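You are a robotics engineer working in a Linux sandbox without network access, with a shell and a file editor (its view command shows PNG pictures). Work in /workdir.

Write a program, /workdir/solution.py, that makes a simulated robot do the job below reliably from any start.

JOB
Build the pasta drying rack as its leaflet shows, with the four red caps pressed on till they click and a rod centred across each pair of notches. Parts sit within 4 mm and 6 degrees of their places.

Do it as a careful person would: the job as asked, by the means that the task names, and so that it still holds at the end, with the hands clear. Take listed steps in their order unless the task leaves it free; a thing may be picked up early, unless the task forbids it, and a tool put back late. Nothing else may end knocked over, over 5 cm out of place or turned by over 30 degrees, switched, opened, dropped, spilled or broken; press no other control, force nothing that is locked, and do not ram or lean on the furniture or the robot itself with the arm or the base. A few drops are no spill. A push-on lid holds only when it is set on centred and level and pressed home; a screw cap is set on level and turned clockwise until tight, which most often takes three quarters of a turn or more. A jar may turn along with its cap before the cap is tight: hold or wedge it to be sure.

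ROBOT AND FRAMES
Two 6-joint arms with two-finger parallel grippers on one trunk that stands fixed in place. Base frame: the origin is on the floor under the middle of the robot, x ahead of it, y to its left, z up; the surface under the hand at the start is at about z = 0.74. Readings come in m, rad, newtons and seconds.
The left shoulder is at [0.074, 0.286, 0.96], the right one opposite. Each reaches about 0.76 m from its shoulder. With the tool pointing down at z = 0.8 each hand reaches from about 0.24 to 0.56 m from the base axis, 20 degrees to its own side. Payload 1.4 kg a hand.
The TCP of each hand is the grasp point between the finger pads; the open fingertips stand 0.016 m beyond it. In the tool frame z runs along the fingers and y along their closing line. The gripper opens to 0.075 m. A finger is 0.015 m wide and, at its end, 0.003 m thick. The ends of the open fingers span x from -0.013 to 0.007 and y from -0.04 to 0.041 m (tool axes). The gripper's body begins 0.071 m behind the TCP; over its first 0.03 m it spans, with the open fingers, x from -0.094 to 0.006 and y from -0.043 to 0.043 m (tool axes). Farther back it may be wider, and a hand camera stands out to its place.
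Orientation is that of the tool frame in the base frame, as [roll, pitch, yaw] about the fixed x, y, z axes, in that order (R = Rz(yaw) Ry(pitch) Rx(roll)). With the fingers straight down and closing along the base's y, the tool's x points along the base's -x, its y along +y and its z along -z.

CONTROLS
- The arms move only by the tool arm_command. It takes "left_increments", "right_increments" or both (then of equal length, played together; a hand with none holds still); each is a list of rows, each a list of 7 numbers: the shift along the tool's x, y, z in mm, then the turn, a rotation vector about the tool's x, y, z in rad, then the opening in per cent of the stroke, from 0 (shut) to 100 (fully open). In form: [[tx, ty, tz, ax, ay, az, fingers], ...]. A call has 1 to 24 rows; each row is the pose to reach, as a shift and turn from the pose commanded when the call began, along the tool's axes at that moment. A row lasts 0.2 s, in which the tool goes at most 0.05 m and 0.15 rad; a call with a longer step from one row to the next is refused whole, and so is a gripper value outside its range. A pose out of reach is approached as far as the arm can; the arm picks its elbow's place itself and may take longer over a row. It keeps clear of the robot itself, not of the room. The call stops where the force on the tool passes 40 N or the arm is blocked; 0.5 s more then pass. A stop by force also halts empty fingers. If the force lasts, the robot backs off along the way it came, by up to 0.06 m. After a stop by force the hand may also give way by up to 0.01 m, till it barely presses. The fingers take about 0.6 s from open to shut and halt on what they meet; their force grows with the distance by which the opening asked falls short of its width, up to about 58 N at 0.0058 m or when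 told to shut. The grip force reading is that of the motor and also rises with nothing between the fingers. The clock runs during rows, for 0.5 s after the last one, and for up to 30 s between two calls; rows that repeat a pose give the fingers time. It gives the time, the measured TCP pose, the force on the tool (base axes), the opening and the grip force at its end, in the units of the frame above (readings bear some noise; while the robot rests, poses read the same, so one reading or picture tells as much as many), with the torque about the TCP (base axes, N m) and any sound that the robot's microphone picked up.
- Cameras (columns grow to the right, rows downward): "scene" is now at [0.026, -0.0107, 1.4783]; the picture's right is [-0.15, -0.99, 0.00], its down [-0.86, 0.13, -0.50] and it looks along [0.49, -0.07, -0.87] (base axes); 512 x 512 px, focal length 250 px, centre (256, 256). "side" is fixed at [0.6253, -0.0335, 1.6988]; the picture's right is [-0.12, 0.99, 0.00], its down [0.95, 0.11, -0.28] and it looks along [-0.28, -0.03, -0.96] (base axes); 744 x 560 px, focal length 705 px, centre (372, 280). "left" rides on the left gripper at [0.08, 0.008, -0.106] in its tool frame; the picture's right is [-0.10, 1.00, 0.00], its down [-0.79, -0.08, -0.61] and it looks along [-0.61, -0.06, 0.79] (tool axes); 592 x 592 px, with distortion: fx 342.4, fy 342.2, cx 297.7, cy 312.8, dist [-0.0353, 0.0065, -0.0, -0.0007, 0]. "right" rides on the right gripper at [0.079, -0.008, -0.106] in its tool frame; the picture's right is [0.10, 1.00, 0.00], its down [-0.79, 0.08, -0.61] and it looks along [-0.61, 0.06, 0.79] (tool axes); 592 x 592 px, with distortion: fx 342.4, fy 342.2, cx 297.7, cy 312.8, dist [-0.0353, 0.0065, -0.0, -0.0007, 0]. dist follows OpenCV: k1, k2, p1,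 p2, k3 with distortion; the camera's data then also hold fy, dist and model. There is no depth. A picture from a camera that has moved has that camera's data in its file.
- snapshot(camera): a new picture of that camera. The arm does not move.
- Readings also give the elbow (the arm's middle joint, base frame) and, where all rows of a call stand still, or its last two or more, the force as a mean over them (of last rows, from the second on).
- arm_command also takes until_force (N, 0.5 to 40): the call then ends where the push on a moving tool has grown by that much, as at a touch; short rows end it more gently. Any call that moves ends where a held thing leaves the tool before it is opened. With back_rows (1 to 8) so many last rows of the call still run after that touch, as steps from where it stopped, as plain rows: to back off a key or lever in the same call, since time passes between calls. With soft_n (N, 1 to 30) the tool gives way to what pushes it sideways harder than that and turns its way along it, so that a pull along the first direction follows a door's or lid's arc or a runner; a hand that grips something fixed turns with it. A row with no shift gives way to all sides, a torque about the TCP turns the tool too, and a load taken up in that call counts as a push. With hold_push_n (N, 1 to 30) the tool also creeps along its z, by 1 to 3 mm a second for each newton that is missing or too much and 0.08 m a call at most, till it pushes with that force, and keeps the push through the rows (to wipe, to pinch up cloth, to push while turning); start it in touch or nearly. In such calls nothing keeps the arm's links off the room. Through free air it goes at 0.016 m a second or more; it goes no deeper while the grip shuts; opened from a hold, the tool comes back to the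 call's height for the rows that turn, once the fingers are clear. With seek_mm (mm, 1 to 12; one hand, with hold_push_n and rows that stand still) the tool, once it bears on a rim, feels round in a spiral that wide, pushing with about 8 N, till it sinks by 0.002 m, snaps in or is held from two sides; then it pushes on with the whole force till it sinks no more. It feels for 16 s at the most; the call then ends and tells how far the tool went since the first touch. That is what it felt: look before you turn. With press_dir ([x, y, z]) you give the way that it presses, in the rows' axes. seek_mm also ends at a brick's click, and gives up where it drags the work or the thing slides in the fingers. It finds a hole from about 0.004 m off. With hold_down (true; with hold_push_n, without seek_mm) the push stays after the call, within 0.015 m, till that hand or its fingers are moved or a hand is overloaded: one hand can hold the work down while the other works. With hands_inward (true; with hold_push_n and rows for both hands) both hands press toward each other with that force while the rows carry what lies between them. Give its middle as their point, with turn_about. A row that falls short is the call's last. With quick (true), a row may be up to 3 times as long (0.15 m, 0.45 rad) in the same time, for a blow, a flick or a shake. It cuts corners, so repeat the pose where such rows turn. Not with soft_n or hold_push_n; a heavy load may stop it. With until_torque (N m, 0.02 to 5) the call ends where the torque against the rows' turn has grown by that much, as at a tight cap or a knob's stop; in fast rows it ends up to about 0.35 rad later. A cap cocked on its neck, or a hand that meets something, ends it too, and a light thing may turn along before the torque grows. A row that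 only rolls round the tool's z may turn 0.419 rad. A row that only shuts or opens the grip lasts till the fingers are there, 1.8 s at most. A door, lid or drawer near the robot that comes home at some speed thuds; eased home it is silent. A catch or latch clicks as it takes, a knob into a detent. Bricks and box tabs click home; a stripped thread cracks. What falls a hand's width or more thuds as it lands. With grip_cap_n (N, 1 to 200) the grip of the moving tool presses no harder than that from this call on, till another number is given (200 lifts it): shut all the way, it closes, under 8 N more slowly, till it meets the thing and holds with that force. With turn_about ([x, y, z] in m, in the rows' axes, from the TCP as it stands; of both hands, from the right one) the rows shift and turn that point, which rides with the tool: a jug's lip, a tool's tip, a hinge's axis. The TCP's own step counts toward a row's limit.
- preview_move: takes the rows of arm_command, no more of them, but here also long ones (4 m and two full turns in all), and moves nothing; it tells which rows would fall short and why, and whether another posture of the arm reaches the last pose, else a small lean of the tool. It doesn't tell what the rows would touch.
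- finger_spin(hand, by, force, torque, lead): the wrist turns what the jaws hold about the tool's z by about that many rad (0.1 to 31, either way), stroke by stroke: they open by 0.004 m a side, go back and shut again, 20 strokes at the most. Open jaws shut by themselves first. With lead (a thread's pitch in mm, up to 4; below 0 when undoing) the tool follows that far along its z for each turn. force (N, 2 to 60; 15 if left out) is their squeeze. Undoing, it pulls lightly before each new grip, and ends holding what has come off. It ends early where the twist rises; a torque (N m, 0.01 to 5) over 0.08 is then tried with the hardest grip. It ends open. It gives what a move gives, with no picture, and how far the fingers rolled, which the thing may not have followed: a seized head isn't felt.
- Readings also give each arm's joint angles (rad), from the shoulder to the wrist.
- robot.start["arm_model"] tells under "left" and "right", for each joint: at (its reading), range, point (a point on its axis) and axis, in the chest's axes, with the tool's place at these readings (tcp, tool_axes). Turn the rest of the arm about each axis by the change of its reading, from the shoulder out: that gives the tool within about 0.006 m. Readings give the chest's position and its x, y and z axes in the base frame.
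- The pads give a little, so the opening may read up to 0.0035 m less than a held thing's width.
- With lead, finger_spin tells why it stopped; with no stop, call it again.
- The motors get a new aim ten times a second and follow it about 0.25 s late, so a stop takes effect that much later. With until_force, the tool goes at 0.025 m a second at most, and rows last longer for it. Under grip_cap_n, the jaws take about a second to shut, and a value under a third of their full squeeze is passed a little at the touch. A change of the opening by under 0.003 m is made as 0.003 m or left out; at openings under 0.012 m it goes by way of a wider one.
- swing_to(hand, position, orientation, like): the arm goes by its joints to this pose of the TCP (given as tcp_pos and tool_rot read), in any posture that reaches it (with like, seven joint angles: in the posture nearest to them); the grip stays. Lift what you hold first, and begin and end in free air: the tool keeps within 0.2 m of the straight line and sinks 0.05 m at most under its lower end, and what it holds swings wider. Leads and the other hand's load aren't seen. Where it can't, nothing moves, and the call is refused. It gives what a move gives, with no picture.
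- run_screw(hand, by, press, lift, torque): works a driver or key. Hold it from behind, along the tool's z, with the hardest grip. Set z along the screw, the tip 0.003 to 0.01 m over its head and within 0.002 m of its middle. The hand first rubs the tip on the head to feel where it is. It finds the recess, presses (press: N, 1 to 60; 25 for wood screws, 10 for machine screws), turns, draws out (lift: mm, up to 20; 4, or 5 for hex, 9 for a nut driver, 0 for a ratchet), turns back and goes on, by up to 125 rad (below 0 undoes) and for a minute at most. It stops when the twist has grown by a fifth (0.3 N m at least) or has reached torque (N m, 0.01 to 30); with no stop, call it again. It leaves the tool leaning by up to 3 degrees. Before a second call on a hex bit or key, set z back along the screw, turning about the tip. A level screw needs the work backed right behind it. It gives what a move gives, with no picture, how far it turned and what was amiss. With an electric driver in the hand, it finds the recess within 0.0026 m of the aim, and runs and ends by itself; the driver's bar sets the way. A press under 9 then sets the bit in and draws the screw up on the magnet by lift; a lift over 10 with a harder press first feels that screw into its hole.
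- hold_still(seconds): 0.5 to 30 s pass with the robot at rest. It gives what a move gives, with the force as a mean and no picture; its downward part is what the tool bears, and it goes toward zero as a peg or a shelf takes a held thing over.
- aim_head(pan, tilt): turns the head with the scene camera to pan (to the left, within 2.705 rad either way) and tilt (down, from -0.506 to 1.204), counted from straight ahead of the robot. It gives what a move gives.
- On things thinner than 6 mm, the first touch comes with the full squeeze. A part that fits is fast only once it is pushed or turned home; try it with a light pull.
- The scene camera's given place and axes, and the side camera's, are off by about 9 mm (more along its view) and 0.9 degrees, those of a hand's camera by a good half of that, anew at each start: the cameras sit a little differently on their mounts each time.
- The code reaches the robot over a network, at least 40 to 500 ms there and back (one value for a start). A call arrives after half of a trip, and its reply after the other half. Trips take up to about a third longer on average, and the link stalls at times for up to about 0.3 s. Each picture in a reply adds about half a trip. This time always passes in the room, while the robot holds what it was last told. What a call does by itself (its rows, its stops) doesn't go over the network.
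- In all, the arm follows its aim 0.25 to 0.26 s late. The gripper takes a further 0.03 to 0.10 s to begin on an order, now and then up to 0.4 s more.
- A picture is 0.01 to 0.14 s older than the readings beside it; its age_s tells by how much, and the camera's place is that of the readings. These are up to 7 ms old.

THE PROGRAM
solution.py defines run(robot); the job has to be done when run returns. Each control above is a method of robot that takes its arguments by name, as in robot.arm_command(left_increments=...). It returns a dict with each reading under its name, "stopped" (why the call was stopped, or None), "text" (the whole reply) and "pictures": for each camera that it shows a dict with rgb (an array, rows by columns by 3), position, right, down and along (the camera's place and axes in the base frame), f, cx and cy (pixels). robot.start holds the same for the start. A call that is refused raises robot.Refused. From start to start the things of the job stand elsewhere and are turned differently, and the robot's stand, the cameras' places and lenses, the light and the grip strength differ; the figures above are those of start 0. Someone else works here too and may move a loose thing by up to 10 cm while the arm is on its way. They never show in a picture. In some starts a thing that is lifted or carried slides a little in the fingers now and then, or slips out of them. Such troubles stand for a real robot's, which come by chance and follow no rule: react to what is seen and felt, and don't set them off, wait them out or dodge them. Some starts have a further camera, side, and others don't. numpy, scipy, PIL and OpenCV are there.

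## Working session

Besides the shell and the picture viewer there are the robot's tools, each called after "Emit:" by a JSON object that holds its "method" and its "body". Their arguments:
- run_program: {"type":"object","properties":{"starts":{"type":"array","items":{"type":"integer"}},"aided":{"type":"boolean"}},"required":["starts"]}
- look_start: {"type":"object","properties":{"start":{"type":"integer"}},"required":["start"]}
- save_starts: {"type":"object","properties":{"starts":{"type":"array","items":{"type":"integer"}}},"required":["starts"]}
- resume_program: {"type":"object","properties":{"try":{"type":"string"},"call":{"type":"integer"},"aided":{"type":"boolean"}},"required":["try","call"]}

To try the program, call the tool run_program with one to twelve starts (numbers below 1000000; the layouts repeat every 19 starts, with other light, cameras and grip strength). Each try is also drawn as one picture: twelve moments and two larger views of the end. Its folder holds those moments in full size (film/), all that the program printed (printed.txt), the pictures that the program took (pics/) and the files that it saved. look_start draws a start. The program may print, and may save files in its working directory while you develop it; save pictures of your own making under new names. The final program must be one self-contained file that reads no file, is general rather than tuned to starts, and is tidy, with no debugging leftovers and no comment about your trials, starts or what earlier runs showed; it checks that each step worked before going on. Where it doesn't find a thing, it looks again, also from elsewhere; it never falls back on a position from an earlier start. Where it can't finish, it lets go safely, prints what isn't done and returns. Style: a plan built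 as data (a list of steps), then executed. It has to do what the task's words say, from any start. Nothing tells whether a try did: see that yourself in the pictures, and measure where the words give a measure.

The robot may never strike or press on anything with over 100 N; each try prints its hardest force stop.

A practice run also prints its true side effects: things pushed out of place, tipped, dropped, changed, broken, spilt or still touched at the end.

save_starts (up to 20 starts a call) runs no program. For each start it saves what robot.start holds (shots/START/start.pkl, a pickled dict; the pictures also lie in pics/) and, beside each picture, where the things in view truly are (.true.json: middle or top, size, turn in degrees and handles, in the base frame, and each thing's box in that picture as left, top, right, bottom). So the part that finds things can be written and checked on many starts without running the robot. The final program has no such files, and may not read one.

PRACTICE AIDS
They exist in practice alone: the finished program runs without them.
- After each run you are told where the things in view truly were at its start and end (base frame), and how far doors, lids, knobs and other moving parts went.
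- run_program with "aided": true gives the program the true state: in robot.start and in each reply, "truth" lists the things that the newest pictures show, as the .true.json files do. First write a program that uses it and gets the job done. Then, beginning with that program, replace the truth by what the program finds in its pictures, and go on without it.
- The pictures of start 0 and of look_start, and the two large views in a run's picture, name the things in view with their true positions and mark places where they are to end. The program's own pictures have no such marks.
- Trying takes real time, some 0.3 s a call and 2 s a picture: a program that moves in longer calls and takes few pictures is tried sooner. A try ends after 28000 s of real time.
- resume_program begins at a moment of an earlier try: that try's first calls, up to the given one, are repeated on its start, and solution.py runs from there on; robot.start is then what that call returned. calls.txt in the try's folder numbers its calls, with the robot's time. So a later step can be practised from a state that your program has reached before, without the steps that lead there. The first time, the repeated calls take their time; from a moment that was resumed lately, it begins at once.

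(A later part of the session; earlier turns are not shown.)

```bash
cd /workdir && cat src/d_view.py src/e_world.py
```

```text
# ---------------------------------------------------------------- pictures

Outline = namedtuple('Outline', 'points normals channels')
Fit = namedtuple('Fit', 'step information matched share outline')


def ramp(value, low, high):
    return np.clip((value - low) / (high - low), 0, 1)


def sample(image, pixels, how=cv2.INTER_LINEAR):
    """The image at a two-dimensional array of pixel positions."""
    return cv2.remap(image, pixels.astype(np.float32), None, how, borderMode=cv2.BORDER_REPLICATE)


def chroma(rgb):
    logs = np.log(cv2.GaussianBlur(rgb.astype(np.float32), (0, 0), 0.9) + 2)
    return logs[..., 0] - logs[..., 1], logs[..., 1] - logs[..., 2], logs.mean(-1)


def colour_cast(rgb):
    """The chroma of the commonest near-grey in a picture of the table."""
    u, v, light = chroma(rgb)
    lit = light > np.percentile(light, 55)
    counts, us, vs = np.histogram2d(u[lit], v[lit], 50, [(-0.25, 0.25)] * 2)
    i, j = np.unravel_index(ndimage.gaussian_filter(counts, 1.5).argmax(), counts.shape)
    return us[i:i + 2].mean(), vs[j:j + 2].mean()


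def camera_pose(picture):
    u, _, v = np.linalg.svd(np.array([picture['right'], picture['down'], picture['along']]).T)
    pose = shift(*picture['position'])
    pose[:3, :3] = u @ v
    return pose


class View:
    """A hand camera's picture, with maps of the parts' colours, and the stance that it was taken from."""

    def __init__(self, picture, cast, stance, mount, opening):
        self.picture, self.stance, self.mount, self.opening = picture, stance, mount, opening
        self.rgb = picture['rgb'].astype(np.float32)
        self.size = np.array(self.rgb.shape[1::-1])
        self.focal = np.array([picture['f'], picture.get('fy', picture['f'])])
        self.centre = np.array([picture['cx'], picture['cy']]) - 0.5
        self.dist = picture.get('dist', np.zeros(5))
        u, v, light = chroma(self.rgb)
        u, v = u - cast[0], v - cast[1]
        tan, red = ramp(v - 1.45 * u, -0.16, -0.09), ramp(u - 1.5 * v, 0.15, 0.35)
        wood = ramp(u + v, 0.15, 0.4) * ramp(u, 0.06, 0.14) * (1 - red)
        self.plain = (1 - ramp(np.hypot(u, v), 0.1, 0.2)).astype(np.float32)
        self.maps = np.array([wood * tan, wood * (1 - tan), red, light / 0.7], np.float32)

    @property
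    def pose(self):
        return self.stance.pose @ self.mount.local

    def linearised(self):
        tool, slope = self.stance.linearised()
        pose = tool @ self.mount.local
        slope[:, self.mount.index] += adjoint(pose)
        return pose, slope

    def distort(self, flat):
        x, y = flat[..., 0], flat[..., 1]
        k1, k2, p1, p2, k3 = self.dist
        r = np.minimum(x * x + y * y, 3.0)
        gain = 1 + r * (k1 + r * (k2 + r * k3))
        return np.stack([x * gain + 2 * p1 * x * y + p2 * (r + 2 * x * x),
                         y * gain + p1 * (r + 2 * y * y) + 2 * p2 * x * y], -1)

    def pixels(self, points):
        """Where points, given in the camera's axes, fall in the picture."""
        return self.distort(points[..., :2] / np.maximum(points[..., 2:], 1e-3)) * self.focal + self.centre

    def rays(self, pixels):
        """The directions of pixels, in the camera's axes."""
        flat = seen = (pixels - self.centre) / self.focal
        for _ in range(5):
            flat = flat + seen - self.distort(flat)
        return unit(np.c_[flat, np.ones(len(flat))])

    def inside(self, pixels, border=4):
        return ((pixels >= border) & (pixels < self.size - border - 1)).all(-1)

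    def pixel_motions(self, relative, points):
        """The pixels of a thing's points, and how they move with a small motion of the thing in its own axes."""
        pixels = self.pixels(carry(relative, points))
        moved = [self.pixels(carry(relative @ twist(step), points)) for step in np.eye(6) * 1e-5]
        return pixels, (np.stack(moved, -1) - pixels[..., None]) / 1e-5

    def fingertips(self):
        """The pixels of the two open fingers' tips, in a picture whose background is light throughout."""
        light, tips = self.maps[BRIGHT], []
        tool = inverse(self.mount.local)
        for tip in FINGER_TIPS:
            x, y = self.pixels(carry(tool, tip)).astype(int)
            patch = np.exp(0.7 * light[y - 45:y + 70, x - 70:x + 70])
            dark = patch < (np.percentile(patch, 3) + np.percentile(patch, 50)) / 2
            labels = ndimage.label(dark)[0]
            rows, columns = np.nonzero(labels == np.bincount(labels[dark]).argmax())
            tips.append([x - 70 + columns[rows < rows.min() + 3].mean(), y - 45 + rows.min() - 1.0])
        return np.array(tips)

    def holes(self):
        """The middles of the dark ellipses in brown wood."""
        red = cv2.GaussianBlur(self.rgb[..., 0], (0, 0), 0.7)
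        around = cv2.morphologyEx(red, cv2.MORPH_CLOSE, cv2.getStructuringElement(cv2.MORPH_ELLIPSE, (31, 31)))
        labels, found, ring = ndimage.label(red < 0.55 * around)[0], [], circle(1, n=24)[:, :2]
        for number, window in enumerate(ndimage.find_objects(labels), 1):
            rows, columns = np.nonzero(ndimage.binary_fill_holes(labels[window] == number))
            if not 10 < len(rows) < 900:
                continue
            spots = np.c_[columns + window[1].start, rows + window[0].start]
            spread, axes = np.linalg.eigh(np.cov(spots.T) + np.eye(2) / 12)
            radii, middle = 2 * np.sqrt(spread), spots.mean(0)
            wood = middle + ring * (1.15 * radii + 2) @ axes.T
            if (len(rows) > 0.85 * np.pi * radii.prod() and radii[1] < 3.5 * radii[0] and self.inside(wood, 0).all()
                    and np.mean(sample(self.maps[BROWN], wood[None]) > 0.3) > 0.85):
                normals = unit(ring / radii @ axes.T)
                rim = middle + ring * radii @ axes.T
                rim += normals * self.edges(rim, normals)[0][:, None]
                found.append(cv2.fitEllipse(rim.astype(np.float32))[0])
        return np.array(found).reshape(-1, 2)

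    def edges(self, pixels, normals):
        """Along each normal, the offset of the nearest clear change of colour, and its steepness."""
        steps, across = np.arange(-4, 4.1, 0.5), normals[:, ::-1] * [1, -1]
        line = pixels[:, None] + normals[:, None] * steps[:, None]
        profile = sum(sample(self.rgb, line + k * across[:, None], cv2.INTER_CUBIC) for k in (-1, 0, 1)) / 3
        steep, steps = np.linalg.norm(profile[:, 2:] - profile[:, :-2], axis=2), steps[2:-2]
        before, here, after = steep[:, :-2], steep[:, 1:-1], steep[:, 2:]
        peaks = here * ((here >= before) & (here > after))
        best = np.arange(len(pixels)), (peaks * np.exp(-steps ** 2 / 8)).argmax(1)
        curve = np.maximum(2 * here[best] - before[best] - after[best], 1e-6)
        return steps[best[1]] + np.clip(0.25 * (after[best] - before[best]) / curve, -0.25, 0.25), peaks[best]

    def contrast(self, pixels, outline, reach):
        """How much more of the expected colour lies just inside an outline than just outside it."""
        def look(at):
            x, y = np.moveaxis(np.clip(np.rint(at).astype(int), 0, self.size - 1), -1, 0)
            return self.maps[outline.channels, y, x]
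        return np.clip(look(pixels - reach * outline.normals) - look(pixels + reach * outline.normals), -1, 1)

    def parts_colours(self, pixels, outline):
        """Whether the colour changes across an outline as it should. Brown wood may be black in the shade."""
        shade = -self.contrast(pixels, outline._replace(channels=BRIGHT), 2) * (outline.channels == BROWN)
        return (self.contrast(pixels, outline, 2) > 0.2) | (shade > 0.6)

    def outline(self, shape, relative, others):
        """Points on the edges of a shape that should show clearly among other pieces, all in the camera's axes."""
        loops = [(circle(r, z) + [x, y, 0], BRIGHT) for x, y, z, r in shape.holes]
        loops += [(solid.corners, shape.colour) for solid in shape.solids]
        points, normals, channels = [np.zeros((0, 3))], [np.zeros((0, 2))], []
        for corners, channel in loops:
            corners = corners[carry(relative, corners)[:, 2] > 0.02]
            if len(corners) < 3:
                continue
            seen = carry(relative, corners)
            flat = seen[:, :2] / seen[:, 2:]
            ring = cv2.convexHull(flat.astype(np.float32), returnPoints=False).ravel()
            ring = np.r_[ring, ring[0]]
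            lengths = np.linalg.norm(np.diff(flat[ring], axis=0), axis=1) * self.focal[0]
            marks = np.r_[0, np.cumsum(np.minimum(np.minimum(lengths / 2, 4 + lengths / 10), 60))]
            at = np.arange(0.5, marks[-1] - 0.01)
            here, ahead = (np.stack([np.interp(at + d, marks, c) for c in corners[ring].T], 1) for d in (0, 0.01))
            along = self.pixels(carry(relative, ahead)) - self.pixels(carry(relative, here))
            points.append(here)
            normals.append(unit(along[:, ::-1] * [1, -1]) * (-1 if channel == BRIGHT else 1))
            channels += [channel] * len(at)
        points, normals, channels = np.vstack(points), np.vstack(normals), np.array(channels, int)
        pixels = self.pixels(carry(relative, points))
        keep = self.inside(pixels)
        if not keep.any():
            return Outline(points[keep], normals[keep], channels[keep])
        points, normals, channels, pixels = points[keep], normals[keep], channels[keep], pixels[keep]
        scene, distance = Scene([(shape, relative)] + others), np.linalg.norm(carry(relative, points), axis=1)
        within, _ = scene.hit(self.rays(pixels - 2 * normals))
        beyond, depth = scene.hit(self.rays(pixels + 3 * normals))
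        free = (scene.colours[beyond] != shape.colour) & (depth > distance - 0.012)
        keep = (within == 0) & np.where(channels == BRIGHT, beyond == 0, free)
        return Outline(points[keep], normals[keep], channels[keep])

    def fit(self, shape, relative, spread, others):
        """Fits a shape to the picture. Its pose may differ from relative by spread @ step, for a step of about unit
        size. Gives None where too little of it is in sight."""
        outline = self.outline(shape, relative, others)
        if len(outline.points) < 12:
            return None
        step = rough_step([(self, relative, outline)], spread)
        for _ in range(2):
            outline = self.outline(shape, relative @ twist(spread @ step), others)
            if len(outline.points) < 12:
                return None
            pixels, motions = self.pixel_motions(relative @ twist(spread @ step), outline.points)
            offsets, steepness = self.edges(pixels, outline.normals)
            clear = (steepness > 2.5) & self.parts_colours(pixels + outline.normals * offsets[:, None], outline)
            slope = np.einsum('ni,nij->nj', outline.normals, motions) @ spread
            swell = 0.3 * np.c_[outline.channels == BRIGHT, outline.channels != BRIGHT]
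            offsets, slope = offsets + slope @ step, np.c_[slope, swell]
            unknown, noise = np.r_[step, 0, 0], 0.2 * np.sqrt(max(1, clear.sum() / 15))
            for width in (3.0, 2.0, 1.5, 1.2, 1.2):
                weight = clear * np.maximum(1 - ((offsets - slope @ unknown) / width) ** 2, 0) ** 2 / noise ** 2
                normal = slope.T * weight @ slope + np.eye(8)
                unknown = np.linalg.solve(normal, slope.T * weight @ offsets)
            step = unknown[:6]
        matched = clear & (np.abs(offsets - slope @ unknown) < 0.8)
        return Fit(step, np.linalg.inv(np.linalg.inv(normal)[:6, :6]), matched.sum(), matched.mean(), outline)


def rough_step(sights, spread):
    """The step at which a shape's outline best parts its colour from the surroundings, by a narrowing search. Each
    sight is a view with the shape's pose and outline in it."""
    probes, doubts = [], []
    for view, relative, outline in sights:
        outline = Outline(*(field[::len(field) * len(sights) // 160 + 1] for field in outline))
        pixels, motions = view.pixel_motions(relative, outline.points)
        probes.append((view, outline, pixels, motions @ spread))
        doubts += list(np.linalg.norm(np.einsum('ni,nij->nj', outline.normals, motions @ spread), axis=1))
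    best, width, doubt, random = np.zeros((1, 6)), 1.6, np.percentile(doubts, 90), np.random.default_rng(0)
    while width * doubt > 0.7:
        steps = np.vstack([best, best[random.integers(len(best), size=900)] + width * random.normal(size=(900, 6))])
        score = sum(view.contrast(pixels + np.einsum('nij,hj->hni', motions, steps, optimize=True), outline,
                                  np.clip(0.4 * width * doubt, 1.5, 5)).sum(1)
                    for view, outline, pixels, motions in probes)
        best, width = steps[np.argsort(0.004 * (steps ** 2).sum(1) - score / len(doubts))[:12]], width * 0.55
    return best[0]

# ---------------------------------------------------------------- the parts and where they are

class Trouble(Exception):
    """A step did not work out."""


class Part(Frame):
    """A part of the rack. Its seat is the place in the rack that it has been put in, if any."""

    def __init__(self, belief, kind, local, sigma):
        super().__init__(belief, None, local, sigma)
        self.kind, self.shape, self.seat = kind, kind.shape, None


# How a kind of part lies about: its pose at x = y = yaw = 0, how far that may be off, and its footprint from above
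# (the heights to look at, half its length along x and y, and the width of the free border round it), and how much of
# its outline must show for it to be believed.
Kind = namedtuple('Kind', 'name count shape rest sigma heights half border agreement')
BASES = Kind('base', 1, BASE, shift(z=TABLE_Z + BASE_HEIGHT), [0.006, 0.006, 2e-4, 0.001, 0.001, 0.04],
             [TABLE_Z + BASE_HEIGHT], (0.07, 0.128), 0.02, 0.55)
POSTS = Kind('post', 4, POST, shift(z=TABLE_Z + 0.006 + TENON), [0.004, 0.004, 0.001, 0.015, 0.015, 1e-4],
             TABLE_Z + np.linspace(0.05, 0.16, 5), (0.007, 0.007), 0.014, 0.5)
RODS = Kind('rod', 6, ROD, shift(z=TABLE_Z + 0.018) @ turn(1, np.pi / 2), [5e-4, 0.003, 0.006, 0.025, 0.002, 1e-4],
            [TABLE_Z + 0.018], (0.095, 0.005), 0.012, 0.55)
RAILS = Kind('rail', 2, RAIL, shift(z=TABLE_Z), [0.004, 0.006, 2e-4, 0.001, 0.002, 0.025],
             [TABLE_Z + 0.008], (0.009, 0.122), 0.024, 0.6)
CAPS = Kind('cap', 4, CAP, shift(z=TABLE_Z), [0.004, 0.004, 2e-4, 0.002, 0.002, 1e-4],
            [TABLE_Z + 0.009], (0.008, 0.008), 0.016, 0.75)

CELL = 0.002
GRID = np.stack(np.meshgrid(np.arange(0.1, 0.8, CELL), np.arange(-0.56, 0.56, CELL), indexing='ij'), -1)


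def footprint(kind, yaw):
    """A filter that answers with 1 to a part of this kind with nothing of its colour round it."""
    reach = int((np.hypot(*kind.half) + kind.border) / CELL) + 1
    spots = np.stack(np.meshgrid(*[np.arange(-reach, reach + 1) * CELL] * 2, indexing='ij'), -1)
    outside = (np.abs(spots @ turn(2, yaw)[:2, :2]) - kind.half).max(-1)
    inner, border = outside < 0, (outside > kind.border / 3) & (outside < kind.border)
    return (inner / inner.sum() - border / border.sum()).astype(np.float32)


class World:
    """The parts found so far, the other things to keep clear of, and the ways to keep track of them."""

    def __init__(self):
        self.belief, self.parts, self.seated, self.arms = Belief(), [], {}, {}
        self.worktop, self.surveys = None, 0
        self.fixtures = [(shape, np.eye(4)) for shape in (TABLE, TRUNK, NECK)]
        self.fixtures += [(PEDESTAL, arm_root(hand)) for hand in SIDE]

    def all(self, kind):
        return [part for part in self.parts if part.kind is kind]

    @property
    def base(self):
        return self.all(BASES)[0]

    def pieces(self, without=()):
        return [(part.shape, part.pose) for part in self.parts if part not in without] + self.fixtures

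    def surroundings(self, view, without=()):
        """All that may hide something in a view, in the camera's axes."""
        pieces = self.pieces(without)
        for arm in self.arms.values():
            stance, opening = (view.stance, view.opening) if arm.hand == view.stance.hand else (arm.stance, arm.opening)
            own = arm_pieces(arm.hand, stance.true_joints(stance.q), opening, stance.pose)
            pieces += [piece for piece in own if piece[0] is not CAMERA or stance is not view.stance]
        to_camera = inverse(view.pose)
        return [(shape, to_camera @ pose) for shape, pose in pieces]

    def try_fit(self, view, part, slack=(0.0,) * 6):
        """Fits a part in a view, as if it might have shifted by slack. Also gives how the unknowns follow the fit."""
        (camera, camera_slope), (pose, slope) = view.linearised(), part.linearised()
        slope = adjoint(inverse(pose)) @ (slope - camera_slope)
        cross = self.belief.cov @ slope.T
        spread = np.linalg.cholesky(slope @ cross + covariance(slack) + covariance(np.repeat([1e-4, 1e-3], 3)))
        fit = view.fit(part.shape, inverse(camera) @ pose, spread, self.surroundings(view, [part]))
        return fit, np.linalg.solve(spread, cross.T).T

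    def track(self, view, part, slack=None):
        """Updates the estimate from how a part shows in a view. With slack, the part may have shifted by that much.
        Tells whether it is there, or None where the view can't tell."""
        fit, gain = self.try_fit(view, part)
        if slack is not None:
            wide, _ = self.try_fit(view, part, slack)
            if wide and wide.share > 0.5 and (not fit or wide.matched > fit.matched + 4
                                              and wide.share > fit.share + 0.03):
                part.loosen(slack)
                fit, gain = self.try_fit(view, part)
        if not fit:
            return None
        if fit.share < 0.5 or fit.step @ fit.step > 40:
            return False
        self.belief.mean += gain @ fit.step
        self.belief.cov -= gain @ (np.eye(6) - np.linalg.inv(fit.information)) @ gain.T
        return True

    # ------------------------------------------------------------ finding the parts

    def take_fingertips(self, view):
        """Corrects a camera's place on its hand by where the fingertips show."""
        seen = view.fingertips()

        def misfit():
            relative = inverse(view.mount.local)
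            pixels, motions = view.pixel_motions(relative, FINGER_TIPS)
            slope = np.zeros((4, len(self.belief.mean)))
            slope[:, view.mount.index] = -motions.reshape(4, 6) @ adjoint(view.mount.local)
            return (pixels - seen).ravel() / 0.6, slope / 0.6
        self.belief.observe(misfit)

    @staticmethod
    def base_holes(view):
        """The pixels of the base's four holes in the order of CORNERS, and the base's pose, or None."""
        pixels, camera = view.holes(), view.pose
        rays = view.rays(pixels) @ camera[:3, :3].T
        spots = (camera[:3, 3] + rays * ((BASES.rest[2, 3] - camera[2, 3]) / rays[:, 2:]))[:, :2] @ [1, 1j]
        model, options = np.array(CORNERS) @ [1, 1j], []
        for first, second in itertools.permutations(range(len(spots)), 2):
            scale = (spots[first] - spots[second]) / (model[0] - model[1])
            order = np.abs(spots[first] + scale * (model - model[0])[:, None] - spots).argmin(1)
            four = spots[order]
            scale = np.vdot(model, four) / np.vdot(model, model)
            error = np.abs(four.mean() + scale * model - four).max()
            if error < 0.018 and 0.7 < abs(scale) < 1.4 and scale.real > 0:
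                mix = np.random.default_rng(0).dirichlet(np.ones(4), 100)
                if sample(view.maps[BROWN], (mix @ pixels[order])[None]).mean() > 0.65:
                    pose = shift(four.mean().real, four.mean().imag) @ turn(2, np.angle(scale)) @ BASES.rest
                    options.append((error, pixels[order], pose))
        return min(options, key=lambda option: option[0])[1:] if options else None

    def calibrate(self, sightings):
        """Finds the base and the arms' errors together, from views with the pixels of the base's holes."""
        points, trust = np.c_[CORNERS, np.zeros(4)], iter([1e3, 1e3, 20, 5, 2, 1, 1, 1])

        def misfit():
            errors, slopes, (pose, slope) = [], [], self.base.linearised()
            for view, seen in sightings:
                camera, camera_slope = view.linearised()
                pixels, motions = view.pixel_motions(inverse(camera) @ pose, points)
                errors.append((pixels - seen).ravel())
                slopes.append(motions.reshape(8, 6) @ adjoint(inverse(pose)) @ (slope - camera_slope))
            errors = np.concatenate(errors)
            noise = 0.25 * np.hypot(1, errors / next(trust))
            return errors / noise, np.vstack(slopes) / noise[:, None]
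        self.belief.observe(misfit, 7)
        return np.mean(np.abs(misfit()[0]) < 2.5) > 0.9

    def add_furniture(self):
        """Notes the block that the posts stand in, the rods' cradle and the leaflet."""
        feet = np.array([post.pose[:3, 3] for post in self.all(POSTS)])
        row = np.linalg.svd(feet - feet.mean(0))[2][0]
        block = box((-0.108, 0.108), (-0.022, 0.022), (TABLE_Z - POSTS.rest[2, 3], 0), 1.0)
        rods = np.median([rod.pose for rod in self.all(RODS)], 0)
        self.fixtures += [(Shape(OTHER, [block]), shift(*feet.mean(0)) @ turn(2, heading(row))),
                          (CRADLE, shift(*rods[:2, 3], TABLE_Z) @ turn(2, heading(rods[:, 2]))),
                          (LEAFLET, shift(*self.base.pose[:2, 3], TABLE_Z))]
        self.worktop = ConvexHull(np.vstack([carry(part.pose, part.shape.skin)[:, :2] for part in self.parts])).equations

    def from_above(self, views, colour, heights):
        """For each cell of the table, how much of a colour the views show there that no known thing accounts for."""
        total, weight = np.zeros((2,) + GRID.shape[:2], np.float32)
        for view in views:
            coarse = np.stack(np.meshgrid(*[np.arange(2, n, 5) for n in view.size]), -1)
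            scene = Scene(self.surroundings(view))
            first, depth = scene.hit(view.rays(coarse.reshape(-1, 2)))
            depth = np.where(scene.colours[first] == colour, 0, np.minimum(depth, 9)).astype(np.float32)
            depth = cv2.erode(depth.reshape(coarse.shape[:2]), np.ones((2, 2)))
            for z in heights:
                seen = carry(inverse(view.pose), np.dstack([GRID, np.full(GRID.shape[:2], z)]))
                pixels, distance = view.pixels(seen), np.linalg.norm(seen, axis=-1)
                free = sample(depth, (pixels - 2) / 5, cv2.INTER_NEAREST) > distance - 0.02
                share = free * view.inside(pixels) / distance ** 2
                total += share * sample(view.maps[colour], pixels)
                weight += share
        return total / (weight + 0.5 * len(heights))

    def candidates(self, views, kind):
        """Poses at which the views show something like an unknown part of this kind, the best first."""
        seen = self.from_above(views, kind.shape.colour, kind.heights)
        yaws = np.radians(np.arange(-88, 91, 2)) if kind.half[0] != kind.half[1] else [0.0]
        best, best_yaw = np.full((2,) + seen.shape, -1.0)
        for yaw in yaws:
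            score = cv2.filter2D(seen, -1, footprint(kind, yaw), borderType=cv2.BORDER_CONSTANT)
            best, best_yaw = np.maximum(best, score), np.where(score > best, yaw, best_yaw)
        found = []
        while best.max() > 0.3 and len(found) < kind.count + 4:
            cell = np.unravel_index(best.argmax(), best.shape)
            found.append(shift(*GRID[cell]) @ turn(2, best_yaw[cell]) @ kind.rest)
            offsets = np.abs((GRID - GRID[cell]) @ turn(2, best_yaw[cell])[:2, :2])
            best[(offsets < np.multiply(kind.half, 1.5) + 0.01).all(-1)] = -1
        return found

    def align(self, views, part):
        """Shifts a newly found part to where all the views together best show it."""
        sights, spread = [], np.diag(part.kind.sigma)
        for view in views:
            relative = inverse(view.pose) @ part.pose
            outline = view.outline(part.shape, relative, self.surroundings(view, [part]))
            sights += [(view, relative, outline)] if len(outline.points) else []
        if sights:
            part.anchor = part.pose @ twist(spread @ rough_step(sights, spread))

    def agreement(self, views, part):
        """The share of a part's outline that the views bear out."""
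        fits = [fit for fit, _ in (self.try_fit(view, part) for view in views) if fit]
        return sum(fit.matched for fit in fits) / max(sum(len(fit.outline.points) for fit in fits), 40)

    def discover(self, views, kind):
        """Adds the parts of a kind that the views show and that are not known yet. They are fitted together, as they
        hide each other, and afresh in each round, so that a wrong guess leaves no trace in the estimate."""
        wanted, known, good, wrong = kind.count - len(self.all(kind)), list(self.parts), [], []
        before = self.belief.mean.copy(), self.belief.cov.copy()
        for last in [False] * 8 + [True] if wanted else ():
            guesses = [pose for pose in ([] if last else self.candidates(views, kind))
                       if sum(np.linalg.norm(pose[:3, 3] - spot) < 0.008 for spot in wrong) < 2]
            poses = ([part.pose for part in good] + guesses)[:wanted]
            self.belief.mean, self.belief.cov = (array.copy() for array in before)
            new = [Part(self.belief, kind, pose, np.multiply(kind.sigma, 0.5)) for pose in poses]
            self.parts = known + new
            note(' raw', *[mm(part.pose[:2, 3]) for part in new]) if VERBOSE else 0  #dev
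            for part in new[len(good):] * 2:
                self.align(views, part)
            note(' aligned', *[mm(part.pose[:2, 3]) for part in new]) if VERBOSE else 0  #dev
            for view, part in itertools.product(views, new):
                self.track(view, part)
            shares = [self.agreement(views, part) for part in new]
            note(kind.name, *[(mm(part.pose[:2, 3]), round(float(share), 2)) for part, share in zip(new, shares)])  #dev
            settled, good = len(good) == len(new), [part for part, share in zip(new, shares) if share > kind.agreement]
            wrong += [pose[:3, 3] for pose, part in zip(poses, new) if part not in good]
            self.parts = known + good
            if settled or len(good) == wanted:
                return
```

```bash
cd /workdir && cat src/f_arm.py src/g_grasp.py src/h_search.py
```

```text
# ---------------------------------------------------------------- moving an arm

STIFFNESS = np.array([80.0, 80.0, 80.0, 10.0, 10.0, 10.0])
FRICTION_LAGS = np.array([[-0.004, -0.011, -0.013, -0.012, -0.008, -0.007], [0.004, 0.011, 0.009, 0.012, 0.008, 0.007]])
JOINTS = np.arange(6)
JOINT_LEVERS = np.array([0.45, 0.45, 0.35, 0.3, 0.25, 0.12])
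TRAVEL_GAP = 0.022


def joint_distance(a, b):
    return np.linalg.norm((a - b) * JOINT_LEVERS, axis=-1)


class Arm:
    """An arm with its camera. Its aim is the joint vector last commanded, which the soft joints trail."""

    def __init__(self, robot, world, hand):
        self.robot, self.world, self.hand = robot, world, hand
        self.aim = self.read_joints(robot.start)
        self.stance = Stance(world.belief, hand, self.aim)
        self.to_camera = inverse(links(hand, self.aim)[-1]) @ camera_pose(robot.start['pictures'][hand])
        self.mount = Frame(world.belief, None, self.to_camera, [0.004, 0.004, 0.008, 0.008, 0.008, 0.008])
        self.lags = FRICTION_LAGS.copy()
        self.opening = self.grip = STROKE
        self.load = self.cast = None
        self.heard, self.resting = '', False

    @property
    def q(self):
        return self.stance.q

    @property
    def pose(self):
        return self.stance.pose

    def linearised(self):
        return self.stance.linearised()

    def read_joints(self, reply):
        q = joints_for(self.hand, from_reading(reply[f'{self.hand}_tcp_pos'], reply[f'{self.hand}_tool_rot']))
        return np.delete(reply[f'{self.hand}_joint angles'], 2) if q is None else q

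    def take_reading(self, reply):
        self.stance.move_to(self.read_joints(reply))
        self.opening, self.resting = reply[f'{self.hand}_opening'], False
        self.heard += reply['text']

    def picture(self, keep=False):
        """A new view. One to keep has a stance of its own, so that it stays true when the arm moves on."""
        picture = self.robot.snapshot(camera=self.hand)['pictures'][self.hand]
        self.cast = self.cast or colour_cast(picture['rgb'])
        q = joints_for(self.hand, camera_pose(picture) @ inverse(self.to_camera))
        self.stance.move_to(self.q if q is None else q)
        stance = Stance(self.world.belief, self.hand, self.q, self.stance.errors) if keep else self.stance
        return View(picture, self.cast, stance, self.mount, self.opening)

    def find_camera(self, views):
        """Corrects the camera's place on the hand by the open fingers, which alone stay dark in all the views."""
        picture = dict(views[0].picture, rgb=np.max([view.rgb for view in views], 0))
        self.world.take_fingertips(View(picture, self.cast, self.stance, self.mount, self.opening))

    # ------------------------------------------------------------ commands

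    def swing(self, q):
        """Goes to joint angles whatever was commanded before."""
        pose = links(self.hand, q)[-1]
        self.take_reading(self.robot.swing_to(hand=self.hand, position=pose[:3, 3].tolist(),
                                              orientation=[float(a) for a in to_angles(pose)]))
        self.aim = q

    def command(self, aims):
        """Plays joint aims, a row each, with more rows between those too far apart for one."""
        rows, last = [], self.aim
        for aim in aims:
            aim = np.clip(aim, *(JOINT_RANGE + [0.01, -0.01]).T)
            aim[2] = max(aim[2], 0.4)
            step = untwist(inverse(links(self.hand, last)[-1]) @ links(self.hand, aim)[-1])
            count = int(max(np.linalg.norm(step[:3]) / 0.04, np.linalg.norm(step[3:]) / 0.12)) + 1
            rows += list(np.linspace(last, aim, count + 1)[1:])
            last = aim
        for first in range(0, len(rows), 24):
            batch, start = rows[first:first + 24], inverse(links(self.hand, self.aim)[-1])
            steps = [untwist(start @ links(self.hand, q)[-1]) * np.repeat([1000, 1], 3) for q in batch]
            reply = self.robot.arm_command(**{f'{self.hand}_increments': [
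                step.tolist() + [100 * self.grip / STROKE] for step in steps]})
            self.take_reading(reply)
            self.aim = batch[-1]
            if reply['stopped'] or 'out of reach' in reply['text']:
                note(reply['text'].splitlines()[-2:], reply['text'].splitlines()[0])  #dev
                self.swing(self.q)
                raise Trouble(f'the {self.hand} arm was stopped: {reply["stopped"] or "out of reach"}')

    def set_grip(self, width):
        self.grip = min(width, STROKE)
        self.command([self.aim] * 3)

    def follow(self, path, pace):
        """Moves through joint vectors, pace metres a row, leading each joint by what friction holds it back."""
        aims, last, lead = [], self.q, self.aim - self.q
        for q in path:
            lead = np.where(np.abs(q - last) > 0.003, self.lags[(q > last).astype(int), JOINTS], lead)
            aims += list(np.linspace(last, q, int(joint_distance(q, last) / pace) + 2) + lead)
            last = q
        self.command(aims)

    def steer(self, pose, points, free=True):
        """Takes a short step to a pose, for the sake of some points that ride with the tool. A joint that starts from
        rest within its friction moves less exactly than one that goes on, so as few of them as will do are moved."""
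        q, frames = self.q, links(self.hand, self.q)
        effect = [point_motions(self.hand, q, point) * [[1], [1], [0.4]] for point in carry(frames[-1], points)]
        effect = np.vstack([np.vstack(effect) / np.sqrt(len(effect)), 0.06 * joint_motions(self.hand, frames)[3:],
                            0.02 * np.eye(6)])
        wanted, lag = effect @ (self.readings_for(pose) - q), self.aim - q
        back, ahead = self.lags.mean(0) + 0.8 * (self.lags - self.lags.mean(0))
        options = []
        for moved in itertools.product((0, 1), repeat=6):
            step = np.linalg.lstsq(effect * moved, wanted, rcond=None)[0] * moved
            lead = np.where(step > 0, np.maximum(lag, ahead), np.where(step < 0, np.minimum(lag, back), lag))
            doubt = (0.0003 * np.array(moved) + np.minimum(0.15 * np.abs(lead - lag), 0.0012)) * effect
            options.append((np.sum((effect @ step - wanted) ** 2) + np.sum(doubt ** 2), step, lead))
        _, step, lead = min(options, key=lambda option: option[0])
        self.command(np.linspace(q, q + step, int(np.linalg.norm(wanted) / 0.002) + 2)[1:] + lead)
        note('   steer', mm(step), 'lead', mm(lead), 'got', mm(self.q - q)) if VERBOSE else 0  #dev
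        if free:
            slid = np.nonzero((self.q - q) * np.sign(step) > 0.002)[0]
            way = (step[slid] > 0).astype(int)
            self.lags[way, slid] += 0.5 * np.clip((self.aim - self.q)[slid] - self.lags[way, slid], -0.006, 0.006)

    def readings_for(self, pose):
        q = self.stance.readings_for(pose)
        if joint_room(q) < -0.02:
            raise Trouble(f'the {self.hand} arm does not reach there')
        return q

    def line_to(self, pose):
        """Joint vectors along the straight way to a pose."""
        start = self.pose
        step = untwist(inverse(start) @ pose)
        count = int(np.linalg.norm(step[:3]) / 0.02) + 1
        return [self.readings_for(start @ twist(step * k / count)) for k in range(1, count + 1)]

    def glide(self, pose, pace=0.012):
        self.follow(self.line_to(pose), pace)

    def yield_to(self, force, point):
        """How far the aim must lie beyond the joints for the tool to press down on a point with this force."""
        read = carry(links(self.hand, self.q)[-1] @ inverse(self.pose), point)
        down = links(self.hand, self.q)[-1][:3, :3] @ self.pose[:3, :3].T @ -UP
        return point_motions(self.hand, self.q, read).T @ down * force / STIFFNESS

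    def relax(self):
        """Takes all push off, without moving."""
        self.command(np.linspace(self.aim, self.q, int(joint_distance(self.aim, self.q) / 0.02) + 3)[1:])

    # ------------------------------------------------------------ keeping clear

    def obstacles(self, without=()):
        pieces = self.world.pieces([self.load, *without])
        for other in self.world.arms.values():
            if other is not self and other.resting:
                pieces += arm_pieces(other.hand, other.q, other.opening)
        return Scene(pieces)

    def gap(self, scene, q, opening, extra):
        """How clear of a scene and of itself the arm is at these readings, with extra points in the tool's axes."""
        tool, true = self.stance.pose_at(q), self.stance.true_joints(q)
        skins = [carry(tool, extra)] + [carry(pose, shape.skin) for shape, pose in
                                        arm_pieces(self.hand, true, opening, tool)]
        own = Scene([(UPPER_LINK, links(self.hand, true)[1])]).gap(np.vstack(skins[:-2]))
        return scene.gap(np.vstack(skins), own)

    def find_path(self, goal):
        """Joint vectors that lead clear of everything to the goal, from a road map that is checked as it is needed."""
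        scene, load = self.obstacles(), carry(self.load.local, self.load.shape.skin) if self.load else np.zeros((0, 3))
        opening, random = max(self.opening, self.grip), np.random.default_rng(0)
        ends = np.array([self.q, goal])
        end_gaps = np.array([self.gap(scene, q, opening, load) for q in ends])

        def clear(q, margin):
            needed = min(margin, *(end_gaps - 0.002 + 0.12 * joint_distance(q, ends)))
            return self.gap(scene, q, opening, load) > needed

        def passable(a, b, margin):
            between = np.linspace(a, b, int(joint_distance(a, b) / 0.015) + 3)[1:-1]
            return all(clear(q, margin) for q in random.permutation(between))

        def stations():
            for end, rise in itertools.product(ends, np.arange(0.04, 0.25, 0.04)):
                yield self.stance.readings_for(shift(z=rise) @ self.stance.pose_at(end))
            for _ in range(2000):
                share, wander = np.clip(random.uniform(-0.3, 1.3), 0, 1), random.uniform(0.1, 1)
                pose = links(self.hand, ends[0] + share * (ends[1] - ends[0]))[-1]
                pose = shift(*wander * random.normal(0, 0.08, 2), random.uniform(-0.02, 0.2)) @ pose
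                yield joints_for(self.hand, pose @ twist(np.r_[0, 0, 0, wander * random.normal(0, 0.2, 3)]))

        for count, margin in ((0, TRAVEL_GAP), (50, TRAVEL_GAP), (100, TRAVEL_GAP * 0.7), (150, TRAVEL_GAP * 0.45)):
            free = (q for q in stations() if joint_room(q) > 0.04 and clear(q, margin))
            nodes, checked = np.array([*ends, *itertools.islice(free, count)]), set()
            costs = joint_distance(nodes[:, None], nodes) ** 1.3 + 0.03
            for _ in range(6 * count + 1):
                before, route = dijkstra(costs, indices=1, return_predecessors=True)[1], [0]
                while before[route[-1]] >= 0:
                    route.append(before[route[-1]])
                if len(route) == 1:
                    break
                for a, b in zip(route, route[1:]):
                    if (a, b) not in checked and not passable(nodes[a], nodes[b], margin):
                        costs[a, b] = costs[b, a] = 0
                        break
                    checked.add((a, b))
                else:
                    return list(nodes[route[1:]])
        raise Trouble(f'the {self.hand} arm finds no clear way')

    def travel(self, goal):
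        """Goes to joint readings through free air, once the other arm is out of the way."""
        for other in self.world.arms.values():
            if other is not self:
                other.rest()
        self.go(goal)

    def go(self, goal):
        for q in self.find_path(goal):
            self.follow([q], 0.025 if self.load else 0.04)
            if joint_distance(self.aim, self.q) > 0.035:
                self.swing(self.q)
                raise Trouble(f'the {self.hand} arm fell short of its way')

    def rest(self):
        if not self.resting:
            side = SIDE[self.hand]
            self.go(joints_for(self.hand, hand_pose((0.24, -0.44 * side, 1.04), -0.65 * side, 0.2)))
            self.resting = True


# ---------------------------------------------------------------- choosing a grasp

# How a kind of part is handled: the width between the fingers and the opening to come with; its grips (the tool's
# pose in the part's axes) and the turns about its z that leave it the same; how far above the grasp the hand waits,
# clear of all, and how far it aims from; how deep the part sinks into its seat, and the points that must meet the
# seat.
Handling = namedtuple('Handling', 'width opening grips spins wait aim depth keys')
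TILTS = np.radians(np.arange(-28, 53, 4))
ALL_ROUND = np.radians(np.arange(0, 360, 10))


def fingers_down_to(height, tilt, x=0.0):
    """The tilted tool whose lowest fingertip corner is at a height, with the middle of the pads' ends over x."""
    pose = hand_pose((0, 0, 0), 0, tilt)
    return shift(x - carry(pose, [-0.003, 0, 0.008])[0], 0, height - carry(pose, FINGERS[1].skin)[:, 2].min()) @ pose


HANDLING = {
    'post': Handling(2 * POST_RADIUS, 0.036,
                     [fingers_down_to(POST_BODY - drop, tilt) for tilt in TILTS for drop in (0.028, 0.036)],
                     ALL_ROUND, 0.075, 0.012, TENON, [[0, 0, -TENON], [0, 0, 0.02]]),
    'rail': Handling(NOTCH_PITCH - NOTCH_WIDTH, 0.027, [fingers_down_to(NOTCH_FLOOR + 0.001, tilt) for tilt in TILTS],
                     [0.0], 0.045, 0.014, PIN, [[0, -HOLE_Y, 0], [0, HOLE_Y, 0]]),
    'cap': Handling(2 * CAP_RADIUS, 0.04, [fingers_down_to(z, tilt) for tilt in TILTS for z in (0.005, 0.01)],
                    ALL_ROUND, 0.05, 0.012, PIN - RAIL_HEIGHT, [[0, 0, 0], [0, 0, 0.01]]),
    'rod': Handling(2 * ROD_RADIUS, 0.022,
                    [turn(1, -np.pi / 2) @ fingers_down_to(-0.009, tilt, x) for tilt in TILTS for x in (-0.02, -0.079)],
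                    ALL_ROUND, 0.045, 0.018, RAIL_HEIGHT - NOTCH_FLOOR, [[0, 0, -HOLE_X], [0, 0, HOLE_X]]),
}
Choice = namedtuple('Choice', 'score arm part grip spin')
AWKWARD = -2.0


def best_spin(arm, scene, pose, grip, handling, rise):
    """The score and turn with which the hand best holds a part at a pose, sees it, and rises from there."""
    options, best = [], (-np.inf, 0.0)
    for spin in handling.spins:
        tool = pose @ turn(2, spin) @ grip
        if tool[2, 2] > -0.5 or joint_room(joints_for(arm.hand, tool)) < -0.1:
            continue
        low, high = (arm.stance.readings_for(shift(z=z) @ tool) for z in (0, rise))
        room = min(joint_room(low), joint_room(high))
        if room > 0.03:
            strain = 1.5 * (1 + tool[2, 2]) + 0.8 * tool[2, 1] ** 2 + 0.04 * low[5] ** 2
            options.append((-np.exp(-room / 0.12) - strain, spin, low, high))
    for score, spin, low, high in sorted(options, key=lambda option: -option[0]):
        gap, way = 1.0, list(np.linspace(high, low, int(rise / 0.03) + 2))
        while way and gap > 0 and score - np.exp(-gap / 0.004) > best[0]:
            gap = min(gap, arm.gap(scene, way.pop(), handling.opening, SIGHT_LINE))
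        if gap > 0:
            best = max(best, (score - np.exp(-gap / 0.004), spin))
    return best


def holds(world, pieces, kind, pose, rise=None):
    """The scores and the turns of holding a part at a pose among pieces, for each arm and each grip."""
    handling, scene = HANDLING[kind.name], Scene(pieces)
    return np.moveaxis([[best_spin(arm, scene, pose, grip, handling, rise or handling.wait) for grip in handling.grips]
                        for arm in world.arms.values()], 2, 0)


def choose_grasp(world, part, here, there):
    """The best arm and grip, given the holds where a part is and their scores where it is to go."""
    scores = here[0] + there
    arm, grip = np.unravel_index(scores.argmax(), scores.shape)
    return Choice(scores[arm, grip], list(world.arms.values())[arm], part, HANDLING[part.kind.name].grips[grip],
                  here[1][arm, grip])


def free_spots(world, pieces, kind):
    """At each of some distances before the base, the roomiest pose on the stretch of table where the parts lay."""
    scene, spots = Scene([piece for piece in pieces if piece[0] is not TABLE]), []
    for x in np.arange(-0.101, 0.24 - world.base.pose[0, 3], -0.6 * kind.border):
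        options = [(0.009, None)]
        for y in sorted(np.arange(-0.26, 0.1, 0.01), key=lambda y: abs(y + 0.02)):
            pose = world.base.pose @ shift(x, y, -BASE_HEIGHT)
            skin = carry(pose, kind.shape.skin)
            if (skin[:, :2] @ world.worktop[:, :2].T + world.worktop[:, 2]).max() < 0.012:
                options.append((round(scene.gap(skin, 0.02 if kind is RAILS else 0.04), 3), pose))
        spots.append(max(options, key=lambda option: option[0])[1])
    return [spot for spot in spots if spot is not None]


def choose_layover(world, part, spots, now, later, there):
    """A grasp that brings a part to one of the spots among the pieces now, such that a second grasp can take it on
    from among the later ones. Failing that, the spot is the one farthest from the trunk."""
    here, options = holds(world, now + [(part.shape, part.pose)], part.kind, part.pose), [(-np.inf, None, None)]
    for spot in spots:
        choice = choose_grasp(world, part, here, holds(world, now, part.kind, spot)[0])
        if choice.score > -np.inf:
            second = (there + holds(world, later + [(part.shape, spot)], part.kind, spot)[0]).max()
            options.append((choice.score + max(second, 12 * (spot[0, 3] - 1)), choice, spot))
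    return max(options, key=lambda option: option[0])

# ---------------------------------------------------------------- looking for the parts

LOOK_HEIGHT = 1.03
HEADROOM = Shape(OTHER, [box((0.15, 1.0), (-0.6, 0.6), (TABLE_Z, 0.965), 1.0)]), np.eye(4)
# Spots of the table to look at, each from so many sides.
SURVEY = {'right': [((0.29, -0.28), 1), ((0.28, -0.06), 1), ((0.45, -0.08), 4), ((0.6, -0.12), 1), ((0.45, -0.32), 2)],
          'left': [((0.42, 0.18), 2), ((0.45, -0.04), 4), ((0.29, 0.04), 1)]}


def lookouts(arm, spot, count, seed=0):
    """Joint vectors, as unlike each other as can be, from which the camera sees a spot well clear of the fingers."""
    options = []
    for swerve, tilt, slope in itertools.product(np.linspace(-0.45, 0.45, 7), np.linspace(0, 0.5, 6), (0.33, 0.12)):
        pose = hand_pose((0, 0, LOOK_HEIGHT), heading(spot - arm_root(arm.hand)[:2, 3]) + swerve, tilt)
        eye, ray = (pose @ arm.to_camera)[:3, 3], pose[:3, :3] @ [-slope, 0, 1]
        pose = shift(*(spot - (eye + ray * (TABLE_Z - eye[2]) / ray[2])[:2])) @ pose
        q = joints_for(arm.hand, pose)
        room = min(joint_room(q), 0.1) + min(pose[0, 3] - 0.22, 0) + 0.2 * slope - 0.001 * (abs(swerve) + tilt)
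        if joint_room(q) > 0.02:
            options.append((room, q))
    options.sort(key=lambda option: -option[0])
    options = np.array([q for room, q in options if room > options[0][0] - 0.03]).reshape(-1, 6)
    chosen = list(options[np.random.default_rng(seed).integers(len(options), size=1) if seed else slice(1)])
    while 0 < len(chosen) < count:
        chosen.append(options[np.linalg.norm(options[:, None] - chosen, axis=2).min(1).argmax()])
    return chosen


def look_at(arm, spots, seed=0):
    """Views of some spots of the table, each from as many sides as it says."""
    goals, views = [q for spot, count in spots for q in lookouts(arm, np.array(spot), count, seed)], []
    arm.grip = STROKE
    while goals:
        arm.travel(goals.pop(joint_distance(np.array(goals), arm.q).argmin()))
        views.append(arm.picture(keep=True))
    return views


def find_base(world, views):
    """Finds the base and, by it, the errors of the arms' readings."""
    sightings = [(view, world.base_holes(view)) for view in views]
    sightings = [(view, *found) for view, found in sightings if found]
    note('sightings', [view.stance.hand[0] for view, _, _ in sightings])  #dev
    if any(sum(view.stance.hand == hand for view, _, _ in sightings) < 2 for hand in SIDE):
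        raise Trouble('the base is not seen')
    before = world.belief.mean.copy(), world.belief.cov.copy()
    world.parts = [Part(world.belief, BASES, sightings[0][2], [0.05, 0.05, 2e-4, 0.001, 0.001, 0.2])]
    if not world.calibrate([(view, pixels) for view, pixels, _ in sightings]):
        (world.belief.mean, world.belief.cov), world.parts = before, []
        raise Trouble('the views of the base do not agree')
    world.seated['base'] = world.base


def survey(world):
    """Looks the table over from above, where nothing can be in the way, and finds all the parts."""
    views, fixtures = [], list(world.fixtures)
    world.fixtures.append(HEADROOM)
    try:
        for hand, spots in SURVEY.items():
            own = look_at(world.arms[hand], spots, world.surveys)
            world.arms[hand].find_camera(own)
            views += own
    finally:
        world.fixtures, world.surveys = fixtures, world.surveys + 1
    if not world.parts:
        find_base(world, views)
    for kind in (RAILS, CAPS, RODS, POSTS):
        world.discover(views, kind)
    missing = [kind.name for kind in (POSTS, RODS, RAILS, CAPS) if len(world.all(kind)) < kind.count]
    if missing:
        raise Trouble(f'not every {" and ".join(missing)} is seen')
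    world.add_furniture()
    truth_check(world)  #dev
```

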